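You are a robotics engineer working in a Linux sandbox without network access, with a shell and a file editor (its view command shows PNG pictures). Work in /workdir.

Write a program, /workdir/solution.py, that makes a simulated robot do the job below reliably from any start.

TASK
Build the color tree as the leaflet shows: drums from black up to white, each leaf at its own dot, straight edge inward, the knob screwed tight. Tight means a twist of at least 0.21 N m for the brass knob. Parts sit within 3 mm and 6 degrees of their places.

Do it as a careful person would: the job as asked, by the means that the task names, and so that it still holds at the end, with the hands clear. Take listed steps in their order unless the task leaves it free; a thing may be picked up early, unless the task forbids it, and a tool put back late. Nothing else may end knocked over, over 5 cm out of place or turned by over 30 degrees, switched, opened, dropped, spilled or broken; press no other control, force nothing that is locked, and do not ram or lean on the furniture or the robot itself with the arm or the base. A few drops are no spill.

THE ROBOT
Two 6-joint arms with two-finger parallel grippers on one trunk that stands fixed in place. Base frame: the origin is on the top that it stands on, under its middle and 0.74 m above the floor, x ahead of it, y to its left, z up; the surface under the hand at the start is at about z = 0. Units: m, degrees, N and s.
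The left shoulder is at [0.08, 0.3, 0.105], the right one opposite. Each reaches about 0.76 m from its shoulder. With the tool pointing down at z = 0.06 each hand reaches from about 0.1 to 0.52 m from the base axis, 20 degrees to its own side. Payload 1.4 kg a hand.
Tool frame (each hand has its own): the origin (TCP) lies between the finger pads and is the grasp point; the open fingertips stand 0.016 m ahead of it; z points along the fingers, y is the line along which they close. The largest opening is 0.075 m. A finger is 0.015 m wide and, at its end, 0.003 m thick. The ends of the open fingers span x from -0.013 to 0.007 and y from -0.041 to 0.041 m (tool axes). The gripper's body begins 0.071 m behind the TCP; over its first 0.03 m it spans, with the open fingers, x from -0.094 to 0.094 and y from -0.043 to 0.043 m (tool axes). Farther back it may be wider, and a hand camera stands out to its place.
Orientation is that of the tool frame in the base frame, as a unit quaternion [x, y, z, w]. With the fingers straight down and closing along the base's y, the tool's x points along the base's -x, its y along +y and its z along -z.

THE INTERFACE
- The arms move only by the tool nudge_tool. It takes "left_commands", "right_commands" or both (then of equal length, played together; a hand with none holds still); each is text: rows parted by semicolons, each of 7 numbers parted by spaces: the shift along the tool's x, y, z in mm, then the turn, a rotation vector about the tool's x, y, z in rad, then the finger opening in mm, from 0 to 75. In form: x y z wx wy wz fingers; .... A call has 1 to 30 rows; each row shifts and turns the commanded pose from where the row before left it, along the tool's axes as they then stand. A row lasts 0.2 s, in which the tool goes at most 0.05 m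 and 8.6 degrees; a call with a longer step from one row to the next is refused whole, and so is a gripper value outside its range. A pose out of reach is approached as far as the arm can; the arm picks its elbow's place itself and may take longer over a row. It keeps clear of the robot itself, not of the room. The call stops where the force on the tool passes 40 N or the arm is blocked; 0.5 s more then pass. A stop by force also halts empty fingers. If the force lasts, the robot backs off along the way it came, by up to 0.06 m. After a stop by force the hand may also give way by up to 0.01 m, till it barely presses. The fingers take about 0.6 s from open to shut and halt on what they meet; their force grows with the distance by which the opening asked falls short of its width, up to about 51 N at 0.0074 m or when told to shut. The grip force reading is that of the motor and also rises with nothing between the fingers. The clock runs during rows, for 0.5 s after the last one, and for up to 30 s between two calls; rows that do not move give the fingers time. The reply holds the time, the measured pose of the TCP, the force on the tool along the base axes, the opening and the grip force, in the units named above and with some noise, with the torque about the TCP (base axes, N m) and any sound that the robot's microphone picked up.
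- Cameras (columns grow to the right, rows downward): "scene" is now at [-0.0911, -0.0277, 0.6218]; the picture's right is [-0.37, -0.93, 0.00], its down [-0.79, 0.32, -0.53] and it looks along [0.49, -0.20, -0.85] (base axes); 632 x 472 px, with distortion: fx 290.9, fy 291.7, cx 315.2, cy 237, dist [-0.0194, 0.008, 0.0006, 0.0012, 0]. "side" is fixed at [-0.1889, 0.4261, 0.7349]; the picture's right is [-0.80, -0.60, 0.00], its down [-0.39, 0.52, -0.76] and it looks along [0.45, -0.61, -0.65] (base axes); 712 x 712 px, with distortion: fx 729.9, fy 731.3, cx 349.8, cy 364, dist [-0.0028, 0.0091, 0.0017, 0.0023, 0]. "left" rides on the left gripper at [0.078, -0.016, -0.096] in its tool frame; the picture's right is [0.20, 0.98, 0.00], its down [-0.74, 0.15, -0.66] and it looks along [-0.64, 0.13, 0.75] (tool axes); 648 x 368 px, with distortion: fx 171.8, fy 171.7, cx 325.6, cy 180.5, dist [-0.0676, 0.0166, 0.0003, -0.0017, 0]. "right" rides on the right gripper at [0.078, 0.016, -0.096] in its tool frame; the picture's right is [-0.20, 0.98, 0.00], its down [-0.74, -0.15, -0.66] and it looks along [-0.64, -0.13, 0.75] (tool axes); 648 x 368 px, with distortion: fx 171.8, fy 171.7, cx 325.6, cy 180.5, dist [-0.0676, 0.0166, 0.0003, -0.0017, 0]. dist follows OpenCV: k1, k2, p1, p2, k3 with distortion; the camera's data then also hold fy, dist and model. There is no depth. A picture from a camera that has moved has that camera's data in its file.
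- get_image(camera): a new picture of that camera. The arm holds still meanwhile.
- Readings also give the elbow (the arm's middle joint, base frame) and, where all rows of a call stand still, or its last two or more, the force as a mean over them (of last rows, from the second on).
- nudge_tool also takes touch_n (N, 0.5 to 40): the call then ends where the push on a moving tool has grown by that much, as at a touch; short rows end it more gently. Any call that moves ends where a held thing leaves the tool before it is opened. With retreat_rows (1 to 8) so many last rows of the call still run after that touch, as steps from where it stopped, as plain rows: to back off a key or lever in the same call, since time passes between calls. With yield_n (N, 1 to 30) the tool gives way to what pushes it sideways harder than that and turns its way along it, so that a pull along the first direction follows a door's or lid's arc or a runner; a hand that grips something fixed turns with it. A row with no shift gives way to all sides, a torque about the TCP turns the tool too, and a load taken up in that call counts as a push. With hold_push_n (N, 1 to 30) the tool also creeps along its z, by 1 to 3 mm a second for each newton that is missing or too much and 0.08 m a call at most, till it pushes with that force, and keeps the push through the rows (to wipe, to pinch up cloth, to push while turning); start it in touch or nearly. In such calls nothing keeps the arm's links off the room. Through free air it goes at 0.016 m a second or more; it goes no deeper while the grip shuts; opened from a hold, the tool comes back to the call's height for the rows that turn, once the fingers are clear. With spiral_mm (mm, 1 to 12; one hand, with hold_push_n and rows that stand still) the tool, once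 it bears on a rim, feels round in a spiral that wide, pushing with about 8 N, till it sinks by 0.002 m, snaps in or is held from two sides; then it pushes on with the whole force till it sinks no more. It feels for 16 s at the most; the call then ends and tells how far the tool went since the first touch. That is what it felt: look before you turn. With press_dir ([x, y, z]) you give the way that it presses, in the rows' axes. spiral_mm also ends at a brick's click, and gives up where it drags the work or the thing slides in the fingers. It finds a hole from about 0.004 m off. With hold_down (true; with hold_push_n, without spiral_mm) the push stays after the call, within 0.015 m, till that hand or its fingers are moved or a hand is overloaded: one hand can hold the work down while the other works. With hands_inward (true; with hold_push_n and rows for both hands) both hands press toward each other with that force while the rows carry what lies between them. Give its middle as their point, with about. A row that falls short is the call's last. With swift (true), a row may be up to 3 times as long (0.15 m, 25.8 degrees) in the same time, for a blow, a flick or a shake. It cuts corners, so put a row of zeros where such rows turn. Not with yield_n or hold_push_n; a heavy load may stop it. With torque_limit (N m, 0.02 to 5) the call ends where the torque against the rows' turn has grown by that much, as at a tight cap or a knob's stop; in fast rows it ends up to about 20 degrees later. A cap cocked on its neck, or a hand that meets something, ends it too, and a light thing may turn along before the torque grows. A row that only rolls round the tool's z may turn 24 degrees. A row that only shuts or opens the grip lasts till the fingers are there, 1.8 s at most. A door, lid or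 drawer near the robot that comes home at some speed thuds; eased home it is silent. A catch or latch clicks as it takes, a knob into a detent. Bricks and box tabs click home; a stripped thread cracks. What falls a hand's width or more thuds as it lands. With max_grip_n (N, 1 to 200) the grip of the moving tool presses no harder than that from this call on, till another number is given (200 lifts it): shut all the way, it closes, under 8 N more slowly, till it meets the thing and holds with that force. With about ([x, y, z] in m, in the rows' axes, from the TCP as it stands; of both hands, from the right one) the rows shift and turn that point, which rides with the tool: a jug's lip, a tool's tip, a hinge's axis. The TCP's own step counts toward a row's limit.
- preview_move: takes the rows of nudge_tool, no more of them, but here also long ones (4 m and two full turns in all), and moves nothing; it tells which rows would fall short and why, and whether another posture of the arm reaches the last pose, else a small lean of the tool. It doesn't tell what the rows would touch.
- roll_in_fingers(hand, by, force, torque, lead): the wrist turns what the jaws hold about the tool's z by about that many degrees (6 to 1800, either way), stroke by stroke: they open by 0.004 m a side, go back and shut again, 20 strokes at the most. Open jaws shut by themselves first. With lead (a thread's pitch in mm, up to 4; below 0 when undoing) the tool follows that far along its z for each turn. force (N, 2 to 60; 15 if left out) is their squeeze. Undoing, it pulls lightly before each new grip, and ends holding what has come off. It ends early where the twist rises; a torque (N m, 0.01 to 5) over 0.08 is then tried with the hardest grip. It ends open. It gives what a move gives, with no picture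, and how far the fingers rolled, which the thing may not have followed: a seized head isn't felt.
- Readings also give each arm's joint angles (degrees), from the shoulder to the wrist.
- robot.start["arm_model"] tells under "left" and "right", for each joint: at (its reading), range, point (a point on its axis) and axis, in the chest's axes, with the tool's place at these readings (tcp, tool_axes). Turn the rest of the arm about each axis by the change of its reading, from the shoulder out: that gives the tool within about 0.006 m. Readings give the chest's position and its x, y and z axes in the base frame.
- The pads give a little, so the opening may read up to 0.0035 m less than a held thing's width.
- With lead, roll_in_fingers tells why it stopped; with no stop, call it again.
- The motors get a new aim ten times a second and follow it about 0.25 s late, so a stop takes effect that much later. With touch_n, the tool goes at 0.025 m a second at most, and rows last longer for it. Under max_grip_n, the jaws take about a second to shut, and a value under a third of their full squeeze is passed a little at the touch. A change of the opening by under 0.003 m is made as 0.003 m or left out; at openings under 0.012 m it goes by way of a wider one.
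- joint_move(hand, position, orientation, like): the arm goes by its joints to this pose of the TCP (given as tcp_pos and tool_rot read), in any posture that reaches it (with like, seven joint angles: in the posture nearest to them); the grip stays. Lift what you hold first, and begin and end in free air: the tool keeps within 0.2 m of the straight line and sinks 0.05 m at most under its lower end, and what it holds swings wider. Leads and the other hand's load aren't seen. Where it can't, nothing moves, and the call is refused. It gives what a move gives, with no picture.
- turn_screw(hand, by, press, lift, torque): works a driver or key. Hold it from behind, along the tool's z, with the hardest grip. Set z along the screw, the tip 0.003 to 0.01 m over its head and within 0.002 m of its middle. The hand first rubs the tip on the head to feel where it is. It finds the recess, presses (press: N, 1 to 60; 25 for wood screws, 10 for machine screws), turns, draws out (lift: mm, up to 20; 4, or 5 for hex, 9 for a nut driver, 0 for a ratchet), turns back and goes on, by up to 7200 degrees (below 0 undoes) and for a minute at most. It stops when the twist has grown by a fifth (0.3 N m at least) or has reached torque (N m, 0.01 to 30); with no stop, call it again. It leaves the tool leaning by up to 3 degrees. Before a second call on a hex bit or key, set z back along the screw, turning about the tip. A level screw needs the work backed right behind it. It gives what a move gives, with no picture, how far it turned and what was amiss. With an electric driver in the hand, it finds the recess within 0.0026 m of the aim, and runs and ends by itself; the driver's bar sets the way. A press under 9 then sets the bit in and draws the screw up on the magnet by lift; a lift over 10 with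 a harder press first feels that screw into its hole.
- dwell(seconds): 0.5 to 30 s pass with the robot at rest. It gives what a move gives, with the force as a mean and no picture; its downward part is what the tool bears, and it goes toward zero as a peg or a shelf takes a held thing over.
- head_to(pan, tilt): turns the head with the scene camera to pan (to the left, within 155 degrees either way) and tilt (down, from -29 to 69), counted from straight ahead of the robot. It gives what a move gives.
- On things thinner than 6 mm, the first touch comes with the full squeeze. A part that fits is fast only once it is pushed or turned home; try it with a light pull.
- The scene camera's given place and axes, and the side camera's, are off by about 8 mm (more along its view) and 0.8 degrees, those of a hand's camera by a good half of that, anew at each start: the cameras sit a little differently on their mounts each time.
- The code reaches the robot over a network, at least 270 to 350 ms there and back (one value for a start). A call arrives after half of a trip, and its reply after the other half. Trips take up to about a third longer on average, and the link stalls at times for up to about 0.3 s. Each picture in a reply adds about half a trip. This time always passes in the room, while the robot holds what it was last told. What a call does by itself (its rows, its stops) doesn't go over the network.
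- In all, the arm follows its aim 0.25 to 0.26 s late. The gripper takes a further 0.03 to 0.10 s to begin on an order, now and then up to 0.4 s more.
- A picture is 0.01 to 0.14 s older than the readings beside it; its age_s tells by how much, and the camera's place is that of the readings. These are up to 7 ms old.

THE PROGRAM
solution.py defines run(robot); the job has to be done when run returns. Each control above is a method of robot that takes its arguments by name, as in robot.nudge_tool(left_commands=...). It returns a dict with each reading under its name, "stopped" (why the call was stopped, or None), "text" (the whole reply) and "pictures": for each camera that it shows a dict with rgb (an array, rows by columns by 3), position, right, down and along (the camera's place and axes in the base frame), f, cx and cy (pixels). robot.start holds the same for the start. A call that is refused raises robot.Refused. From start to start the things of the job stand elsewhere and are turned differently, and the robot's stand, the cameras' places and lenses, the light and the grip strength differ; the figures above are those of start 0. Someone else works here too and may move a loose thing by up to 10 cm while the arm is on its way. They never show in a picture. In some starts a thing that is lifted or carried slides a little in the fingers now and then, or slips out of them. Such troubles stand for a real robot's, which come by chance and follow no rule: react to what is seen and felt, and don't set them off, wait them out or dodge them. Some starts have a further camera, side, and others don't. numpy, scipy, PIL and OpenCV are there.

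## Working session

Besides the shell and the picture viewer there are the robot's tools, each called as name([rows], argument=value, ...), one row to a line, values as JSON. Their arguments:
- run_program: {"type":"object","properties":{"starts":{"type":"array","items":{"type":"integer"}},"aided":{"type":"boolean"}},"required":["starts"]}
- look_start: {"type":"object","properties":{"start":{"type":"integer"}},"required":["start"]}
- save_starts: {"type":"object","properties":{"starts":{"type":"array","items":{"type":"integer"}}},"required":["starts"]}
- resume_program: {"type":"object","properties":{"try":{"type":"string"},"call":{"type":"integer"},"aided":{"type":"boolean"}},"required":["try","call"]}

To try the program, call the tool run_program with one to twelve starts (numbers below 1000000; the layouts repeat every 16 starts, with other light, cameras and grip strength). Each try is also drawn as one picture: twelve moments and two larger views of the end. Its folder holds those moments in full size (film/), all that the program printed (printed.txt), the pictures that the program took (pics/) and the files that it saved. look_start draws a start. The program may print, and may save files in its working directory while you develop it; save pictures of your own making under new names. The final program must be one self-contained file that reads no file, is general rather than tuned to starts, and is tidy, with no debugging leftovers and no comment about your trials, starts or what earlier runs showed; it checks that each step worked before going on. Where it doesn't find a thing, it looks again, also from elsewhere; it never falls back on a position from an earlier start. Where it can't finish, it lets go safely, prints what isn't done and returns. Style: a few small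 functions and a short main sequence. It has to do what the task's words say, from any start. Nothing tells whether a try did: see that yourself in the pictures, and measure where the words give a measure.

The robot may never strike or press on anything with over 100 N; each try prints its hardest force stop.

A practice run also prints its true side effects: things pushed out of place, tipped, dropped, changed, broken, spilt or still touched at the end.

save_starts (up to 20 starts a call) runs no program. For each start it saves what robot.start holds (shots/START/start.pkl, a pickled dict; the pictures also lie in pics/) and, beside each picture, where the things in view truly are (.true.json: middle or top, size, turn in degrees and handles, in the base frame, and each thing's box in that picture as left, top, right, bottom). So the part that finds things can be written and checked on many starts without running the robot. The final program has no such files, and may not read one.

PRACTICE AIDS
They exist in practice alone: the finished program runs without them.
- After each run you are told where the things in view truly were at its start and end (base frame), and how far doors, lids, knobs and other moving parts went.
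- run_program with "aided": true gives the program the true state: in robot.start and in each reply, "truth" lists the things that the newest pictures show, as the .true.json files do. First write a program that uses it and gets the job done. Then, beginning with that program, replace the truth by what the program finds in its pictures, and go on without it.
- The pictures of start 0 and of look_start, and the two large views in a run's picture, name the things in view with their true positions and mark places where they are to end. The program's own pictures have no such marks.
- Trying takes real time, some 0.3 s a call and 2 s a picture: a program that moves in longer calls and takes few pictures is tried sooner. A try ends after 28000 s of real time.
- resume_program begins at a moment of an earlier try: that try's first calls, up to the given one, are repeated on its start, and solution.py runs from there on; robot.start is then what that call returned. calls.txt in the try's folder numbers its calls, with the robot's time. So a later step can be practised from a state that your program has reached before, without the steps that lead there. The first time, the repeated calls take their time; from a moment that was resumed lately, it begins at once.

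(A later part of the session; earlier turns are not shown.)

View /workdir/v/a.png

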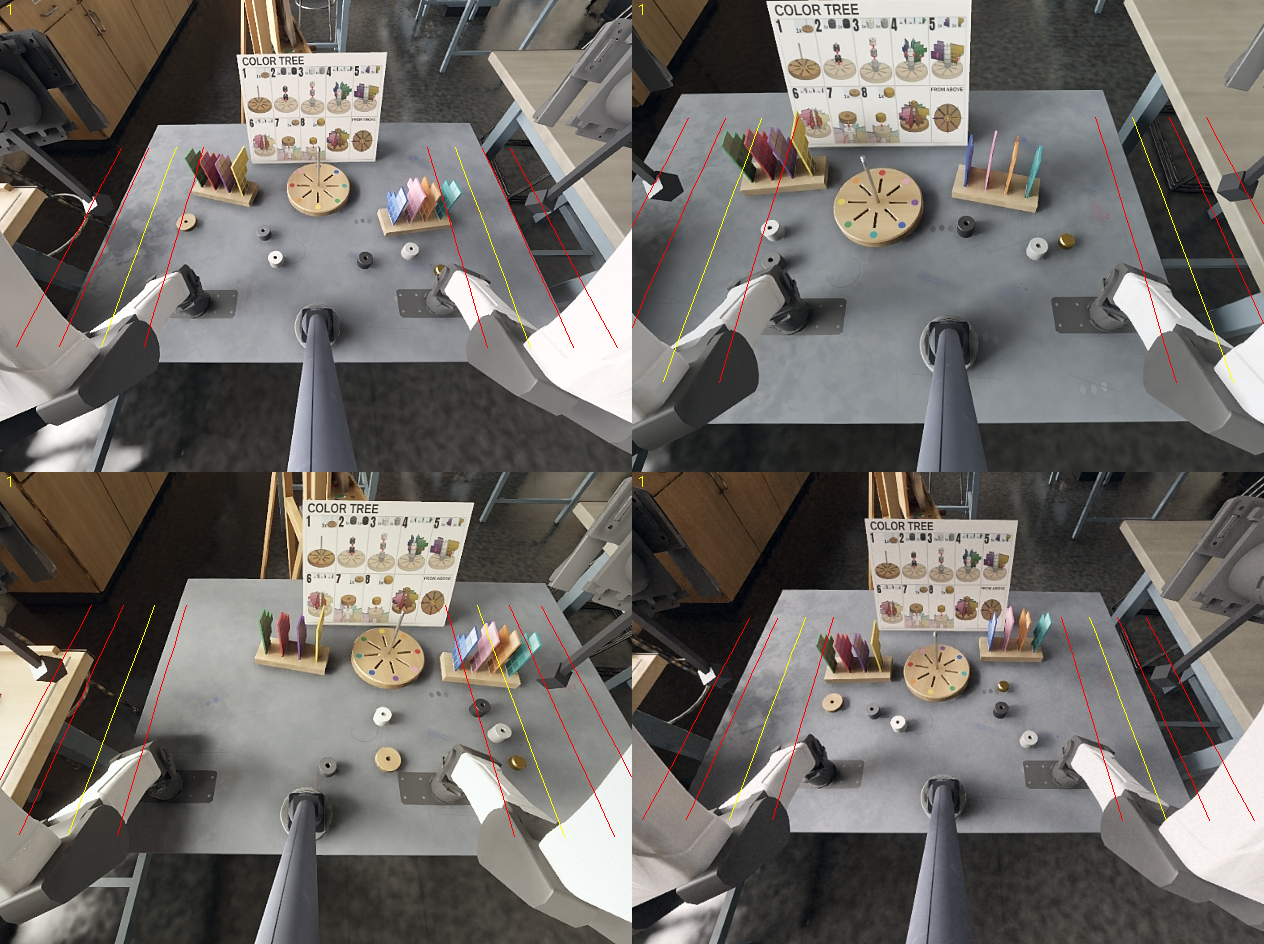

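```bash
cd /workdir && wc -l src/* && cat mk.sh dev/full.py
```

```text
  130 src/a_geom.py
   91 src/b_arm.py
  183 src/c_view.py
  181 src/d_kit.py
   57 src/e_belief.py
  139 src/f_world.py
  241 src/g_motion.py
  137 src/h1_find.py
  104 src/h2_look.py
  271 src/i_rounds.py
  284 src/j_leaves.py
   97 src/z_main.py
 1915 total
#!/bin/bash
# ./mk.sh dev/xxx.py : debug build with an experiment main (dev/full.py = whole job)
cat src/[a-z]*_*.py dev/layouts.py dev/dbg.py "$@" > solution.py; python3 -m py_compile solution.py
run=guarded(run)
```

```bash
cd /workdir && cat src/a_geom* src/b_arm* src/c_view* src/d_kit*
```

```text
"""Builds the colour tree: drums, leaves, top disc and brass knob."""
import contextlib
import itertools

import cv2
import numpy as np
from scipy.optimize import linear_sum_assignment
from scipy.spatial.transform import Rotation

# ---------------------------------------------------------------- geometry

X, Y, Z = np.eye(3)
SLABS = np.array([X, Y, Z, (X + Y) / 2 ** .5, (X - Y) / 2 ** .5])


def pose(place=(0, 0, 0), turn=np.eye(3)):
    out = np.zeros(np.broadcast_shapes(np.shape(place)[:-1], turn.shape[:-2]) + (4, 4))
    out[..., :3, :3], out[..., :3, 3], out[..., 3, 3] = turn, place, 1
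    return out


def turn(axis, degrees):
    angle = np.radians(degrees)[..., None, None]
    cross = np.array([[0, -axis[2], axis[1]], [axis[2], 0, -axis[0]], [-axis[1], axis[0], 0]])
    return np.eye(3) + np.sin(angle) * cross + (1 - np.cos(angle)) * (cross @ cross)


def flat(x, y, yaw=0.0, z=0.0):
    return pose(np.stack(np.broadcast_arrays(x, y, z), -1), turn(Z, yaw))


def motion(v):
    """The pose for a shift v[:3] and a rotation vector v[3:]."""
    return pose(v[..., :3], Rotation.from_rotvec(v[..., 3:]).as_matrix())


def vector(t):
    return np.concatenate([t[..., :3, 3], Rotation.from_matrix(t[..., :3, :3]).as_rotvec()], -1)


def inv(t):
    return np.linalg.inv(t)


def apply(t, points):
    shift = t[..., :3, 3] if np.ndim(points) == 1 else t[..., None, :3, 3]
    return np.asarray(points) @ np.swapaxes(t[..., :3, :3], -1, -2) + shift


def place(t):
    return t[..., :3, 3]


def bearing(v):
    return np.degrees(np.arctan2(v[..., 1], v[..., 0]))


def yaw(t):
    return bearing(t[..., :3, 0])


def tilt(t):
    return np.degrees(np.arccos(np.clip(t[..., 2, 2], -1, 1)))


def wrap(degrees):
    return (degrees + 180) % 360 - 180


def length(v):
    return np.linalg.norm(v, axis=-1)


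def unit(v):
    return v / (length(v)[..., None] + 1e-12)


def grid(*ranges):
    """All combinations of the ranges' values, one array for each range."""
    return [values.ravel() for values in np.meshgrid(*ranges, indexing="ij")]


def raised(t, height):
    return pose(np.multiply.outer(height, Z)) @ t


def backed(t, way):
    return t @ pose(-way * Z)


def spread(mm, degrees):
    """A pose covariance from standard deviations along and about the three axes."""
    return np.diag(np.r_[np.ones(3) * mm / 1000, np.radians(np.ones(3) * degrees)] ** 2) + 1e-14 * np.eye(6)


def block(low, high, frame=np.eye(4)):
    """A solid: the inverse of its middle's pose, and its half widths along the slab directions."""
    low, high = np.array(low, float), np.array(high, float)
    return inv(frame @ pose((low + high) / 2)), np.abs(SLABS) @ np.abs(high - low) / 2


def post(radius, low, high, frame=np.eye(4)):
    return inv(frame @ pose(Z * (low + high) / 2)), np.where(SLABS[:, 2], (high - low) / 2, radius)


def distance(points, solids):
    """How far each point lies outside the nearest solid."""
    nearest = np.full(points.shape[:-1], 1.0)
    for back, half in solids:
        outside = np.abs(apply(back, points) @ SLABS.T) - half
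        level, upright = outside[..., [0, 1, 3, 4]].max(-1), outside[..., 2]
        gap = np.where((level > 0) & (upright > 0), np.hypot(level, upright), np.maximum(level, upright))
        nearest = np.minimum(nearest, gap)
    return nearest


def shadowed(eye, points, solids, centres=np.zeros((0, 3)), radii=0):
    """Which points are hidden from the eye by one of the solids or balls."""
    rays = points - eye
    share = np.clip(rays @ (centres - eye).T / (rays ** 2).sum(1)[:, None], 0, 1)
    hidden = (length(eye + share[..., None] * rays[:, None] - centres) < radii).any(1)
    for back, half in solids:
        start = apply(back, points) @ SLABS.T
        ray = apply(back, eye) @ SLABS.T - start + 1e-12
        a, b = (-half - start) / ray, (half - start) / ray
        enter, leave = np.minimum(a, b).max(1), np.maximum(a, b).min(1)
        hidden |= (enter < 1) & (leave > np.maximum(enter, .01))
    return hidden


# ---------------------------------------------------------------- the arms' kinematics and bodies

SIDE = {"left": 1, "right": -1}
OTHER = {"left": "right", "right": "left"}
LIMITS = np.array([[-148, 173], [-88, 118], [20, 175], [-88, 88], [8, 172], [-118, 118]], float)
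UPPER_ARM, FOREARM, WRIST, TCP = .264, np.array([.245, .06]), .0739, np.array([.044, 0, .1664])
LINK_BALLS = {0: [(0, 0, -60, 56), (5, 0, 0, 56)],
              1: [(0, 0, 55, 38), (0, 0, 110, 38), (0, 0, 160, 48), (0, 0, 210, 56)],
              2: [(0, 0, 0, 60), (-45, 0, 40, 56)] + [(-60, 0, z, 38) for z in (100, 150, 200)],
              3: [(0, 0, 0, 46), (0, 0, 40, 46)],
              4: [(0, 0, 0, 46), (0, 0, 40, 40)]}
HAND_BALLS = [(x, y, -88, 29) for x in (-18, -66) for y in (-22, 22)] + [(25, 0, -112, 20), (55, 0, -110, 18)]
FINGER_BALLS = [(3, 2, 12, 4), (-5, 2, 12, 4), (1, 3, 1, 6), (-13, 2, 1, 6), (-2, 6, -16, 10), (-22, 4, -16, 10),
                (-9, 11, -42, 18), (-42, 8, -46, 17)]
NO_BALLS = np.zeros((0, 4))
HEAD_POLE = [post(.055, 0, .11), post(.03, 0, .7, pose(.08 * Z, turn(Y, -14)))]
STANDS = HEAD_POLE + [solid for y in (.3, -.3) for solid in (block((.005, y - .115, 0), (.125, y + .115, .058)),
                                                             post(.06, 0, .145, pose((.06, y, 0))))]


def arm_base(side):
    return np.array([.06, .3 * SIDE[side], .105])


def tool(spot, heading, lean):
    """A tool pose with level jaws whose fingers lean from straight down toward the heading."""
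    return pose(spot, turn(Z, heading) @ turn(Y, 180 - lean))


def links(side, q):
    """The frames of the six joints, each after its turn, and of the tool."""
    s, q = SIDE[side], np.moveaxis(q, -1, 0)
    steps = [pose(arm_base(side), turn(Z, -s * q[0])), pose(.02 * X, turn(Y, q[1])),
             pose(UPPER_ARM * Z, turn(Y, q[2])), pose((-FOREARM[1], 0, FOREARM[0]), turn(Y, q[3])),
             pose(WRIST * Z, turn(X, s * (90 - q[4]))), pose(turn=turn(Z, -s * q[5])), pose(TCP)]
    frames = [steps[0]]
    for step in steps[1:]:
        frames.append(frames[-1] @ step)
    return frames


def joints(side, t):
    """The joint angles for tool poses; out of reach, the elbow's angle falls below its range."""
    s, x, z = SIDE[side], t[..., :3, 0], t[..., :3, 2]
    wrist = apply(t, -TCP) - arm_base(side)
    out = unit(wrist * [1, 1, 0])
    pitch = np.arctan2((z * out).sum(-1), z[..., 2]) % (2 * np.pi)
    ahead = (wrist * out).sum(-1) - .02 - WRIST * np.sin(pitch)
    above = wrist[..., 2] - WRIST * np.cos(pitch)
    fore = length(FOREARM)
    cosine = (ahead ** 2 + above ** 2 - UPPER_ARM ** 2 - fore ** 2) / (2 * UPPER_ARM * fore)
    bend = np.arccos(np.clip(cosine, -1, 1))
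    shoulder = np.arctan2(ahead, above) - np.arctan2(fore * np.sin(bend), UPPER_ARM + fore * np.cos(bend))
    elbow = bend + np.arctan2(FOREARM[1], FOREARM[0]) - np.maximum(cosine - 1, 0)
    hinge = out * np.cos(pitch)[..., None] - Z * np.sin(pitch)[..., None]
    roll = np.arctan2((x * np.cross(z, hinge)).sum(-1), (x * hinge).sum(-1))
    swing = np.arcsin(np.clip((z * np.cross(Z, out)).sum(-1), -1, 1))
    return np.degrees(np.stack([-s * np.radians(bearing(out)), shoulder, elbow, pitch - shoulder - elbow,
                                np.pi / 2 + s * swing, -s * roll], -1))


def slack(q):
    """Degrees left to the nearest joint limit."""
    return np.minimum(q - LIMITS[:, 0], LIMITS[:, 1] - q).min(-1)


def torques(side, frames, spot, force):
    """The torque (N m) of a force at a spot on each joint, in the sense of its angle."""
    axes = (-SIDE[side] * Z, Y, Y, Y, -SIDE[side] * X, -SIDE[side] * Z)
    return np.stack([(np.cross(spot - place(frame), force) * (frame[..., :3, :3] @ axis)).sum(-1)
                     for frame, axis in zip(frames, axes)], -1)


def weight_torques(side, q):
    frames = links(side, q)
    spots = [place(frame) for frame in frames]
    masses = [(1, .8, (spots[1] + spots[2]) / 2), (2, 1, (spots[2] + spots[3]) / 2), (3, .4, spots[4]),
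              (5, .9, apply(frames[5], .05 * Z))]
    return sum(torques(side, frames, spot, -9.8 * mass * Z) * (np.arange(6) <= link) for link, mass, spot in masses)


def body(side, q, opening, load=NO_BALLS):
    """The arm as balls (x, y, z, radius); load holds further balls in the tool frame."""
    fingers = [(x, sign * (y + opening / 2), z, r) for x, y, z, r in FINGER_BALLS for sign in (1, -1)]
    hand = np.array(HAND_BALLS + [(78, -16 * SIDE[side], -96, 19)] + fingers) / 1000
    groups = {link: np.array(balls) / 1000 for link, balls in LINK_BALLS.items()} | {6: np.vstack([hand, load])}
    frames = links(side, q)
    centres = np.concatenate([apply(frames[link], balls[:, :3]) for link, balls in groups.items()], -2)
    return centres, np.concatenate([balls[:, 3] for balls in groups.values()])


# ---------------------------------------------------------------- fitting outlines to pictures

def tone(rgb):
    """Brightness and two colour axes on a log scale, so that steps hardly depend on the light."""
    return np.log(np.asarray(rgb, np.float32) + 20) @ np.float32([[.33, 1, .5], [.33, -1, .5], [.33, 0, -1]])


def chroma(rgb):
    return (tone(rgb) * [0, 1, 1]).round(2)


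def edge(points, along, outward, step=(0, 0, 0), weight=1.0):
    """Outline samples: place, tangent, outward direction, expected step in tone inward, weight."""
    out = np.zeros((len(points), 13))
    out[:, :3], out[:, 3:6], out[:, 6:9] = points, unit(np.array(along, float)), unit(np.array(outward, float))
    out[:, 9:12], out[:, 12] = unit(np.array(step, float)), weight
    return out


def line(a, b, outward, count, **more):
    share = (np.arange(count)[:, None] + .5) / count
    return edge(a + share * np.subtract(b, a), np.subtract(b, a), outward, **more)


def ring(centre, radius, count, **more):
    angle = (np.arange(count) + .5) * 2 * np.pi / count
    outward = np.stack([np.cos(angle), np.sin(angle), 0 * angle], 1)
    return edge(centre + radius * outward, np.cross(Z, outward), outward, **more)


class Fit:
    """A thing's pose in the camera frame, what the picture alone tells of it, and how well it matched."""

    def __init__(self, seen, information=None, pull=None, match=0, count=0, score=0):
        self.seen, self.information, self.pull = seen, information, pull
        self.match, self.count, self.score = match, count, score


class View:
    def __init__(self, picture):
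        self.rgb = cv2.GaussianBlur(picture["rgb"].astype(np.float32), (0, 0), .6)
        self.tone = tone(self.rgb)
        self.focal = np.array([picture["f"], picture.get("fy", picture["f"])])
        self.centre = np.array([picture["cx"], picture["cy"]])
        self.dist = np.array(picture.get("dist", np.zeros(5)), float)
        axes = np.array([picture["right"], picture["down"], picture["along"]], float).T
        self.given = pose(picture["position"], Rotation.from_matrix(axes).as_matrix())
        self.pose = self.given
        self.free = np.zeros(self.rgb.shape[:2], np.float32)
        self.free[2:-2, 2:-2] = 1

    def pixels(self, points):
        """Where points of the camera frame show; those far outside the view land off the picture."""
        xy = points[..., :2] / np.maximum(points[..., 2:], 1e-3)
        x, y = np.moveaxis(np.clip(xy, -4, 4), -1, 0)
        k1, k2, p1, p2, k3 = self.dist
        r = x * x + y * y
        gain = 1 + r * (k1 + r * (k2 + r * k3))
        u = x * gain + 2 * p1 * x * y + p2 * (r + 2 * x * x)
        v = y * gain + p1 * (r + 2 * y * y) + 2 * p2 * x * y
        return np.stack([u, v], -1) * self.focal + self.centre

    def read(self, image, uv):
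        count = uv.size // 2
        rows = np.resize(uv.astype(np.float32), (count // 512 + 1, 512, 2))
        values = cv2.remap(image, rows, None, cv2.INTER_LINEAR).reshape(-1, *image.shape[2:])
        return values[:count].reshape(uv.shape[:-1] + image.shape[2:])

    def colours(self, points):
        """The colours at points of the base frame, and whether each is in sight."""
        uv = self.pixels(apply(inv(self.pose), points))
        return self.read(self.rgb, uv), self.read(self.free, uv) > .99

    def cover(self, points, margin):
        """Leaves out the part of the picture that a convex body covers (points in the camera frame)."""
        hull = cv2.convexHull(self.pixels(points).round().astype(np.int32))
        cv2.fillConvexPoly(self.free, hull, 0)
        cv2.polylines(self.free, [hull], True, 0, 2 * margin + 1)

    def tones(self, poses, points):
        """The tones at a thing's points, for each of many poses of the thing."""
        parts = np.array_split(inv(self.pose) @ poses, len(poses) // 4000 + 1)
        return np.concatenate([self.read(self.tone, self.pixels(apply(seen, points))) for seen in parts])

    def scan(self, outline, poses, gap):
        """How well an outline shows at each of many poses, by the steps in tone across it."""
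        inner, outer = (self.tones(poses, outline[:, :3] + way * outline[:, 6:9]) for way in (-gap, gap))
        size, signed = length(inner - outer), ((inner - outer) * outline[:, 9:12]).sum(-1)
        score = np.where(outline[:, 9:12].any(1), signed, size) / (size + .15)
        return (score * inner.any(-1) * outer.any(-1)).mean(1)

    def lay(self, outline, seen):
        """An outline's pixels, outward normals, and the pixels' change with a small motion of the thing."""
        points = outline[:, :3]
        uv = self.pixels(apply(seen, points))
        slope = np.stack([self.pixels(apply(seen, points + 1e-5 * a)) - uv for a in (X, Y, Z)], 2) / 1e-5
        along = unit(np.einsum("nij,nj->ni", slope, outline[:, 3:6]))
        normal = along[:, ::-1] * [1, -1]
        normal *= np.sign(np.einsum("ni,nij,nj->n", normal, slope, outline[:, 6:9]) + 1e-9)[:, None]
        return uv, normal, np.concatenate([slope, np.cross(points[:, None], slope)], 2)

    def edge_maps(self, outline, uv, normal, reach, blur):
        """For each sample, how much the places around it look like its edge."""
        smooth = cv2.GaussianBlur(self.tone, (0, 0), blur)
        grid = np.stack(np.meshgrid(*[np.arange(-reach, reach + 1)] * 2), -1).reshape(-1, 2)
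        at = uv[:, None] + grid
        gx, gy = (self.read(cv2.Sobel(smooth, -1, *d) * (blur + .6) / 3.2, at) for d in ((1, 0), (0, 1)))
        nx, ny = normal.astype(np.float32).T[:, :, None, None]
        across, along = -(gx * nx + gy * ny), np.linalg.norm(gx * ny - gy * nx, axis=2)
        size = np.linalg.norm(across, axis=2)
        signed = np.einsum("npc,nc->np", across, outline[:, 9:12].astype(np.float32))
        score = np.where(outline[:, 9:12].any(1)[:, None], signed, size) - along
        return np.maximum(score / (size + along + .1), -.2) * (self.read(self.free, at) > .5)

    def search(self, outline, seen, doubt, keep):
        """The likeliest few poses within the doubt, by a random search that narrows."""
        uv, normal, slope = self.lay(outline, seen)
        root = np.linalg.cholesky(doubt)
        moves = (slope @ root).astype(np.float32)
        wide = np.percentile(np.linalg.norm(moves, axis=2), 90)
        reach = int(np.clip(3 * wide, 3, 45))
        maps = self.edge_maps(outline, uv, normal, reach, np.clip(wide / 8, .6, 1.3))
        rows = np.arange(len(outline))[:, None]
        chance = np.random.default_rng(0)
        tries = chance.normal(size=(int(np.clip(150 * wide ** 2, 1000, 12000)), 6)) * 1.2
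        for narrow in (2.5, 1.5, 1, .6, 0):
            shift = np.clip(np.rint(moves @ tries.T.astype(np.float32)), -reach, reach).astype(int) + reach
            score = maps[rows, shift[:, 1] * (2 * reach + 1) + shift[:, 0]].sum(0) - .5 * (tries ** 2).sum(1)
            order = np.argsort(-score)[:400]
            best = []
            while len(order) and len(best) < keep + 8 * narrow:
                best.append(tries[order[0]])
                apart = np.abs(shift[:, :, order] - shift[:, :, order[:1]]).sum(1).mean(0)
                order = order[apart > 1.5]
            jitter = chance.normal(size=(80, len(best), 6)) * chance.uniform(.3, 2, (80, len(best), 1))
            tries = np.vstack([best, (best + jitter * min(narrow / wide, .5)).reshape(-1, 6)])
        return [seen @ motion(root @ b) for b in best]

    def nearest_edges(self, outline, uv, normal, reach):
        """How far along its normal each sample's edge lies, and how clear that edge is."""
        offsets = np.arange(-reach - 1.5, reach + 1.51, .5)
        at = uv[:, None] + normal[:, None] * offsets[:, None]
        profile = self.read(self.rgb, at)
        size = np.linalg.norm(profile[:, :-2] - profile[:, 2:], axis=2)
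        tones = tone(profile)
        step = tones[:, :-4] - tones[:, 4:]
        signed = np.einsum("npc,nc->np", step, outline[:, 9:12])
        clear = np.where(outline[:, 9:12].any(1)[:, None], signed, np.linalg.norm(step, axis=2))
        before, here, after = size[:, :-2], size[:, 1:-1], size[:, 2:]
        clear = np.maximum(clear, 0) * (here > before) * (here >= after) * (self.read(self.free, at)[:, 2:-2] > .5)
        clear = clear ** 2 / (clear ** 2 + .05 ** 2) * (1 + .3 * np.minimum(clear, 1)) / 1.3
        pick = np.arange(len(uv)), (clear * np.exp(-.5 * (offsets[2:-2] / reach) ** 2)).argmax(1)
        finer = .25 * (before - after)[pick] / np.minimum((before - 2 * here + after)[pick], -1e-6)
        return offsets[2:-2][pick[1]] + np.clip(finer, -.3, .3), clear[pick]

    def refine(self, outline, seen, expected, doubt):
        firm = np.linalg.inv(doubt)
        for reach in (3, 2.5, 2, 1.5, 1.5, 1.5):
            uv, normal, slope = self.lay(outline, seen)
            gap, clear = self.nearest_edges(outline, uv, normal, reach)
            rows = np.einsum("ni,nij->nj", normal, slope)
            off, change = vector(inv(expected) @ seen), np.zeros(6)
            for _ in range(3):
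                agree = clear / (1 + ((gap - rows @ change) / (.35 * reach)) ** 2) ** 2
                weight = agree * outline[:, 12] / .5 ** 2
                information = rows.T @ (rows * weight[:, None])
                change = np.linalg.solve(information + firm, rows.T @ (weight * gap) - firm @ off)
            seen = seen @ motion(change)
        count = (self.read(self.free, uv) > .5).sum()
        pull = firm @ (off + change)
        fit = Fit(seen, information, pull, agree.sum() / max(count, 1), count, agree.sum() - .5 * (off + change) @ pull)
        fit.uv, fit.agree = uv, agree  #DBG
        return fit

    def fit(self, outline, where, doubt, keep=4):
        """Fits the outline of a thing that should be near a pose of the base frame."""
        expected = inv(self.pose) @ where
        if len(outline) < 8 or self.colours(apply(where, outline[:, :3]))[1].sum() < 8:
            return Fit(expected)
        fits = [self.refine(outline, seen, expected, doubt) for seen in self.search(outline, expected, doubt, keep)]
        return max(fits, key=lambda fit: fit.score)


# ---------------------------------------------------------------- the shapes of the fingers and the kit

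FINGER_BACK = np.array([[6.7, 3.3, 12.5], [6.7, 5, 3.5], [6.7, 7.2, -8.5], [6.7, 13.7, -25.5], [6, 25.2, -50.5]]) / 1000
FINGER_PAD = np.array([[-9.8, .4, 12.5], [-17.8, .4, 3.5], [-25.8, .4, -8.5], [-37.8, .4, -25.5]]) / 1000
FINGER_TIP = np.array([[6.7, .5, 16.5], [6.7, 2.5, 16.5]]) / 1000
FINGER_ROOT = np.array([[6, 27, -70], [6, 0, -70], [-60, 0, -60]]) / 1000
PALM = np.array([[x, y, z] for x in (.012, -.09) for y in (-.06, .06) for z in (-.056, -.085)])

FOOT_RADIUS, FOOT_TOP, ROD_TOP, ROD_RADIUS = .098, .026, .173, .004
DOT_CIRCLE, DOT_RADIUS = .0806, .0076
CHIP_WIDTH, CHIP_HEIGHT, TAB_HEIGHT, LEAF_HEIGHT, LEAF_HALF = .021, .0234, .015, .132, .002
TAB_INNER, TAB_OUTER = .0015, .0405
LEAF_SEAT = np.array([.024, 0, .012])
WOOD = (200, 165, 115)
HUES = {"yellow": (232, 205, 85), "green": (65, 145, 75), "teal": (60, 155, 150), "blue": (50, 85, 165),
        "purple": (110, 60, 130), "pink": (215, 135, 160), "red": (190, 55, 50), "orange": (220, 135, 65)}
DARKER, LIGHTER = (-1, 0, 0), (1, 0, 0)


def finger(points, opening, sign):
    return (points + Y * opening / 2) * [1, sign, 1]


def finger_outline(opening):
    parts = []
    for sign in (1, -1):
        for points, outward, count in ((FINGER_BACK, sign * Y, 4), (FINGER_PAD, -sign * Y, 4), (FINGER_TIP, X + Z, 2)):
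            points = finger(points, opening, sign)
            parts += [line(a, b, outward, count, step=DARKER, weight=.3) for a, b in zip(points, points[1:])]
    return np.vstack(parts)


def seat(hue):
    """Where a leaf stands in the foot's frame: the dots follow each other in the order of HUES."""
    return flat(0, 0, 45 * list(HUES).index(hue)) @ pose(LEAF_SEAT)


class Foot:
    balls = np.zeros((0, 4))

    def outline(self, eye):
        parts = []
        for index, hue in enumerate(HUES.values()):
            out, side, _ = turn(Z, 45 * index).T
            parts.append(ring(out * DOT_CIRCLE + Z * FOOT_TOP, DOT_RADIUS, 14, step=tone(hue) - tone(WOOD)))
            for sign in (1, -1):
                at = Z * FOOT_TOP + sign * side * .003
                parts.append(line(at + out * .028, at + out * .061, sign * side, 4, step=DARKER, weight=.05))
        return np.vstack(parts)

    def solids(self, frame):
        return [post(FOOT_RADIUS, 0, FOOT_TOP, frame), post(ROD_RADIUS, 0, ROD_TOP, frame)]


class Round:
    """A drum, the disc or the knob; its frame lies in the middle of its underside."""

    def __init__(self, radius, height, bevel, hole, colour):
        self.radius, self.height, self.bevel, self.hole, self.colour = radius, height, bevel, hole, colour
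        self.balls = np.array([[0, 0, height / 2, radius]])

    def outline(self, eye):
        step = chroma(self.colour)
        rim = ring(np.zeros(3), self.radius - self.bevel, 32, step=step, weight=.3)
        out = rim[:, 6:9].copy()
        ray = eye - rim[:, :3] - Z * self.height / 2
        normal = unit(np.sign(ray[:, 2:]) * (out * ray[:, 2:] - Z * (ray * out).sum(1)[:, None]))
        rim[:, :3] += self.bevel * normal + Z * np.where(normal[:, 2:] > 0, self.height - self.bevel, self.bevel)
        rim[:, 6:9] = normal
        parts = [rim]
        if eye[2] > self.height:
            crease = ring(Z * (self.height - .3 * self.bevel), self.radius - .3 * self.bevel, 24, weight=.1)
            parts.append(crease[(crease[:, 6:9] @ eye) > self.radius + .3 * length(eye[:2])])
            if self.hole:
                parts.append(ring(Z * self.height, self.hole, 10, step=DARKER, weight=.3))
        grazing = np.degrees(np.arccos(min(self.radius / length(eye[:2]), 1)))
        for sign in (1, -1):
            out = turn(Z, bearing(eye) + sign * grazing) @ X
            parts.append(line(out * self.radius + Z * self.bevel, out * self.radius + Z * (self.height - self.bevel),
                              out, round(self.height / .004), step=step, weight=.3))
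        return np.vstack(parts)

    def solids(self, frame):
        return [post(self.radius, 0, self.height, frame)]


class Leaf:
    """Its frame lies at the foot of the straight edge: x points to the stepped edge, z up."""

    def __init__(self, hue, rows):
        self.colour, self.widths = HUES[hue], CHIP_WIDTH * np.array(rows)
        self.levels = TAB_HEIGHT + CHIP_HEIGHT * np.arange(len(rows) + 1)
        corners = [(TAB_INNER, 0), (TAB_OUTER, 0), (TAB_OUTER, TAB_HEIGHT)]
        for width, low, high in zip(self.widths, self.levels, self.levels[1:]):
            corners += [(width, low), (width, high)]
        corners += [(0, LEAF_HEIGHT), (0, TAB_HEIGHT), (TAB_INNER, TAB_HEIGHT)]
        self.corners = np.insert(list(dict.fromkeys(corners)), 1, 0, 1)
        self.balls = np.array([(x, 0, z, .007) for width, z in zip([.042, *self.widths], self.levels - .008)
                               for x in np.arange(.006, width, .015)])

    def outline(self, eye):
        near = LEAF_HALF * Y * np.sign(eye[1])
        neck = np.array([[TAB_INNER, 0, TAB_HEIGHT], [TAB_OUTER, 0, TAB_HEIGHT]])
        onto_chips = dict(outward=-Z, step=tone(self.colour) - tone((230, 230, 230)), weight=.3)
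        parts = [line(*neck + near, count=4, **onto_chips)]
        for end, out in zip(neck, (-X, X)):
            if (eye - end) @ out > 0:
                parts.append(line(end - near, end + near, count=2, **onto_chips))
        for before, a, b in zip(np.roll(self.corners, 1, 0), self.corners, np.roll(self.corners, -1, 0)):
            out, last = np.cross(Y, unit(b - a)), np.cross(Y, unit(a - before))
            count, facing = round(length(b - a) / .006), (eye - a) @ out > 0
            style = dict(step=chroma(self.colour) if max(a[2], b[2]) > TAB_HEIGHT else (0, 0, 0), weight=.3)
            face = -near if facing else near
            parts.append(line(a + face, b + face, out + unit(face), count, **style))
            if facing != ((eye - a) @ last > 0) and out @ (a - before) > 0:
                parts.append(line(a - near, a + near, out + last, 2, **style))
        return np.vstack(parts)

    def solids(self, frame):
        return [block((0, -LEAF_HALF, 0), (self.widths.max(), LEAF_HALF, LEAF_HEIGHT), frame)]


class Holder:
    """Its frame lies under its middle, turned as its leaves are."""
    half, height = np.array([.04, .095]), .024
    seats = [pose((-.021, y, .010)) for y in (.069, .023, -.023, -.069)]

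    def outline(self, eye):
        parts = []
        for out in (X, Y, -X, -Y):
            side = np.cross(Z, out)
            middle, reach = out * (np.abs(out[:2]) @ self.half), side * (np.abs(side[:2]) @ self.half)
            for at in [middle + Z * self.height] + [middle] * int((eye - middle) @ out > 0):
                parts.append(line(at - reach, at + reach, out, round(length(reach) / .006), weight=.1))
        return np.vstack(parts)

    def solids(self, frame):
        return [block((*-self.half, 0), (*self.half, self.height), frame)]


class Leaflet:
    """Its frame lies in the middle of its lower edge."""
    half, height, slope = .21, .297, turn(Y, 28)

    def outline(self, eye):
        up, ends = self.slope @ Z * self.height, (-self.half * Y, self.half * Y)
        sides = [line(end, end + up / 2, end, 8, step=LIGHTER, weight=.02) for end in ends]
        return np.vstack(sides + [line(*ends, -X - Z, 24, step=LIGHTER, weight=.02)])

    def solids(self, frame):
        return [block((-.005, -self.half, 0), (.06, self.half, self.height), frame @ pose(turn=self.slope))]


HOLDERS = ["first holder", "second holder"]
LEAF_PLACES = [(holder, place_in_holder) for holder in HOLDERS for place_in_holder in Holder.seats]
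DRUMS = ["black", "dark grey", "light grey", "white"]
STACK = DRUMS + ["disc", "knob"]
LEAF_STEPS = [["blue", "teal", "green"], ["purple", "yellow"], ["pink", "red", "orange"]]
KIT = {"foot": Foot(), "leaflet": Leaflet(), HOLDERS[0]: Holder(), HOLDERS[1]: Holder(),
       "disc": Round(.028, .014, .001, .005, WOOD), "knob": Round(.016, .018, .003, 0, (170, 125, 40)),
       "black": Round(.019, .031, .001, .005, (35, 35, 35)), "dark grey": Round(.019, .028, .001, .005, (90, 90, 90)),
       "light grey": Round(.019, .032, .001, .005, (170, 170, 170)),
       "white": Round(.019, .029, .001, .005, (235, 235, 235))}
KIT |= {hue: Leaf(hue, rows) for hue, rows in {
    "yellow": (2, 2, 3, 4, 4), "green": (2, 3, 4, 3, 2), "teal": (2, 3, 3, 3, 2), "blue": (3, 4, 3, 2, 2),
    "purple": (4, 4, 3, 3, 2), "pink": (2, 2, 3, 4, 3), "red": (3, 4, 4, 3, 2), "orange": (2, 3, 4, 4, 2)}.items()}


def seat_height(name):
    return FOOT_TOP + sum(KIT[below].height for below in STACK[:STACK.index(name)])


def landing(name):
    """The height at which a part comes to rest on the rod; the knob is caught by its thread."""
    return ROD_TOP - .006 if name == "knob" else seat_height(name)


def title(name):
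    return name + (" drum" if name in DRUMS else " leaf" if name in HUES else "")
```

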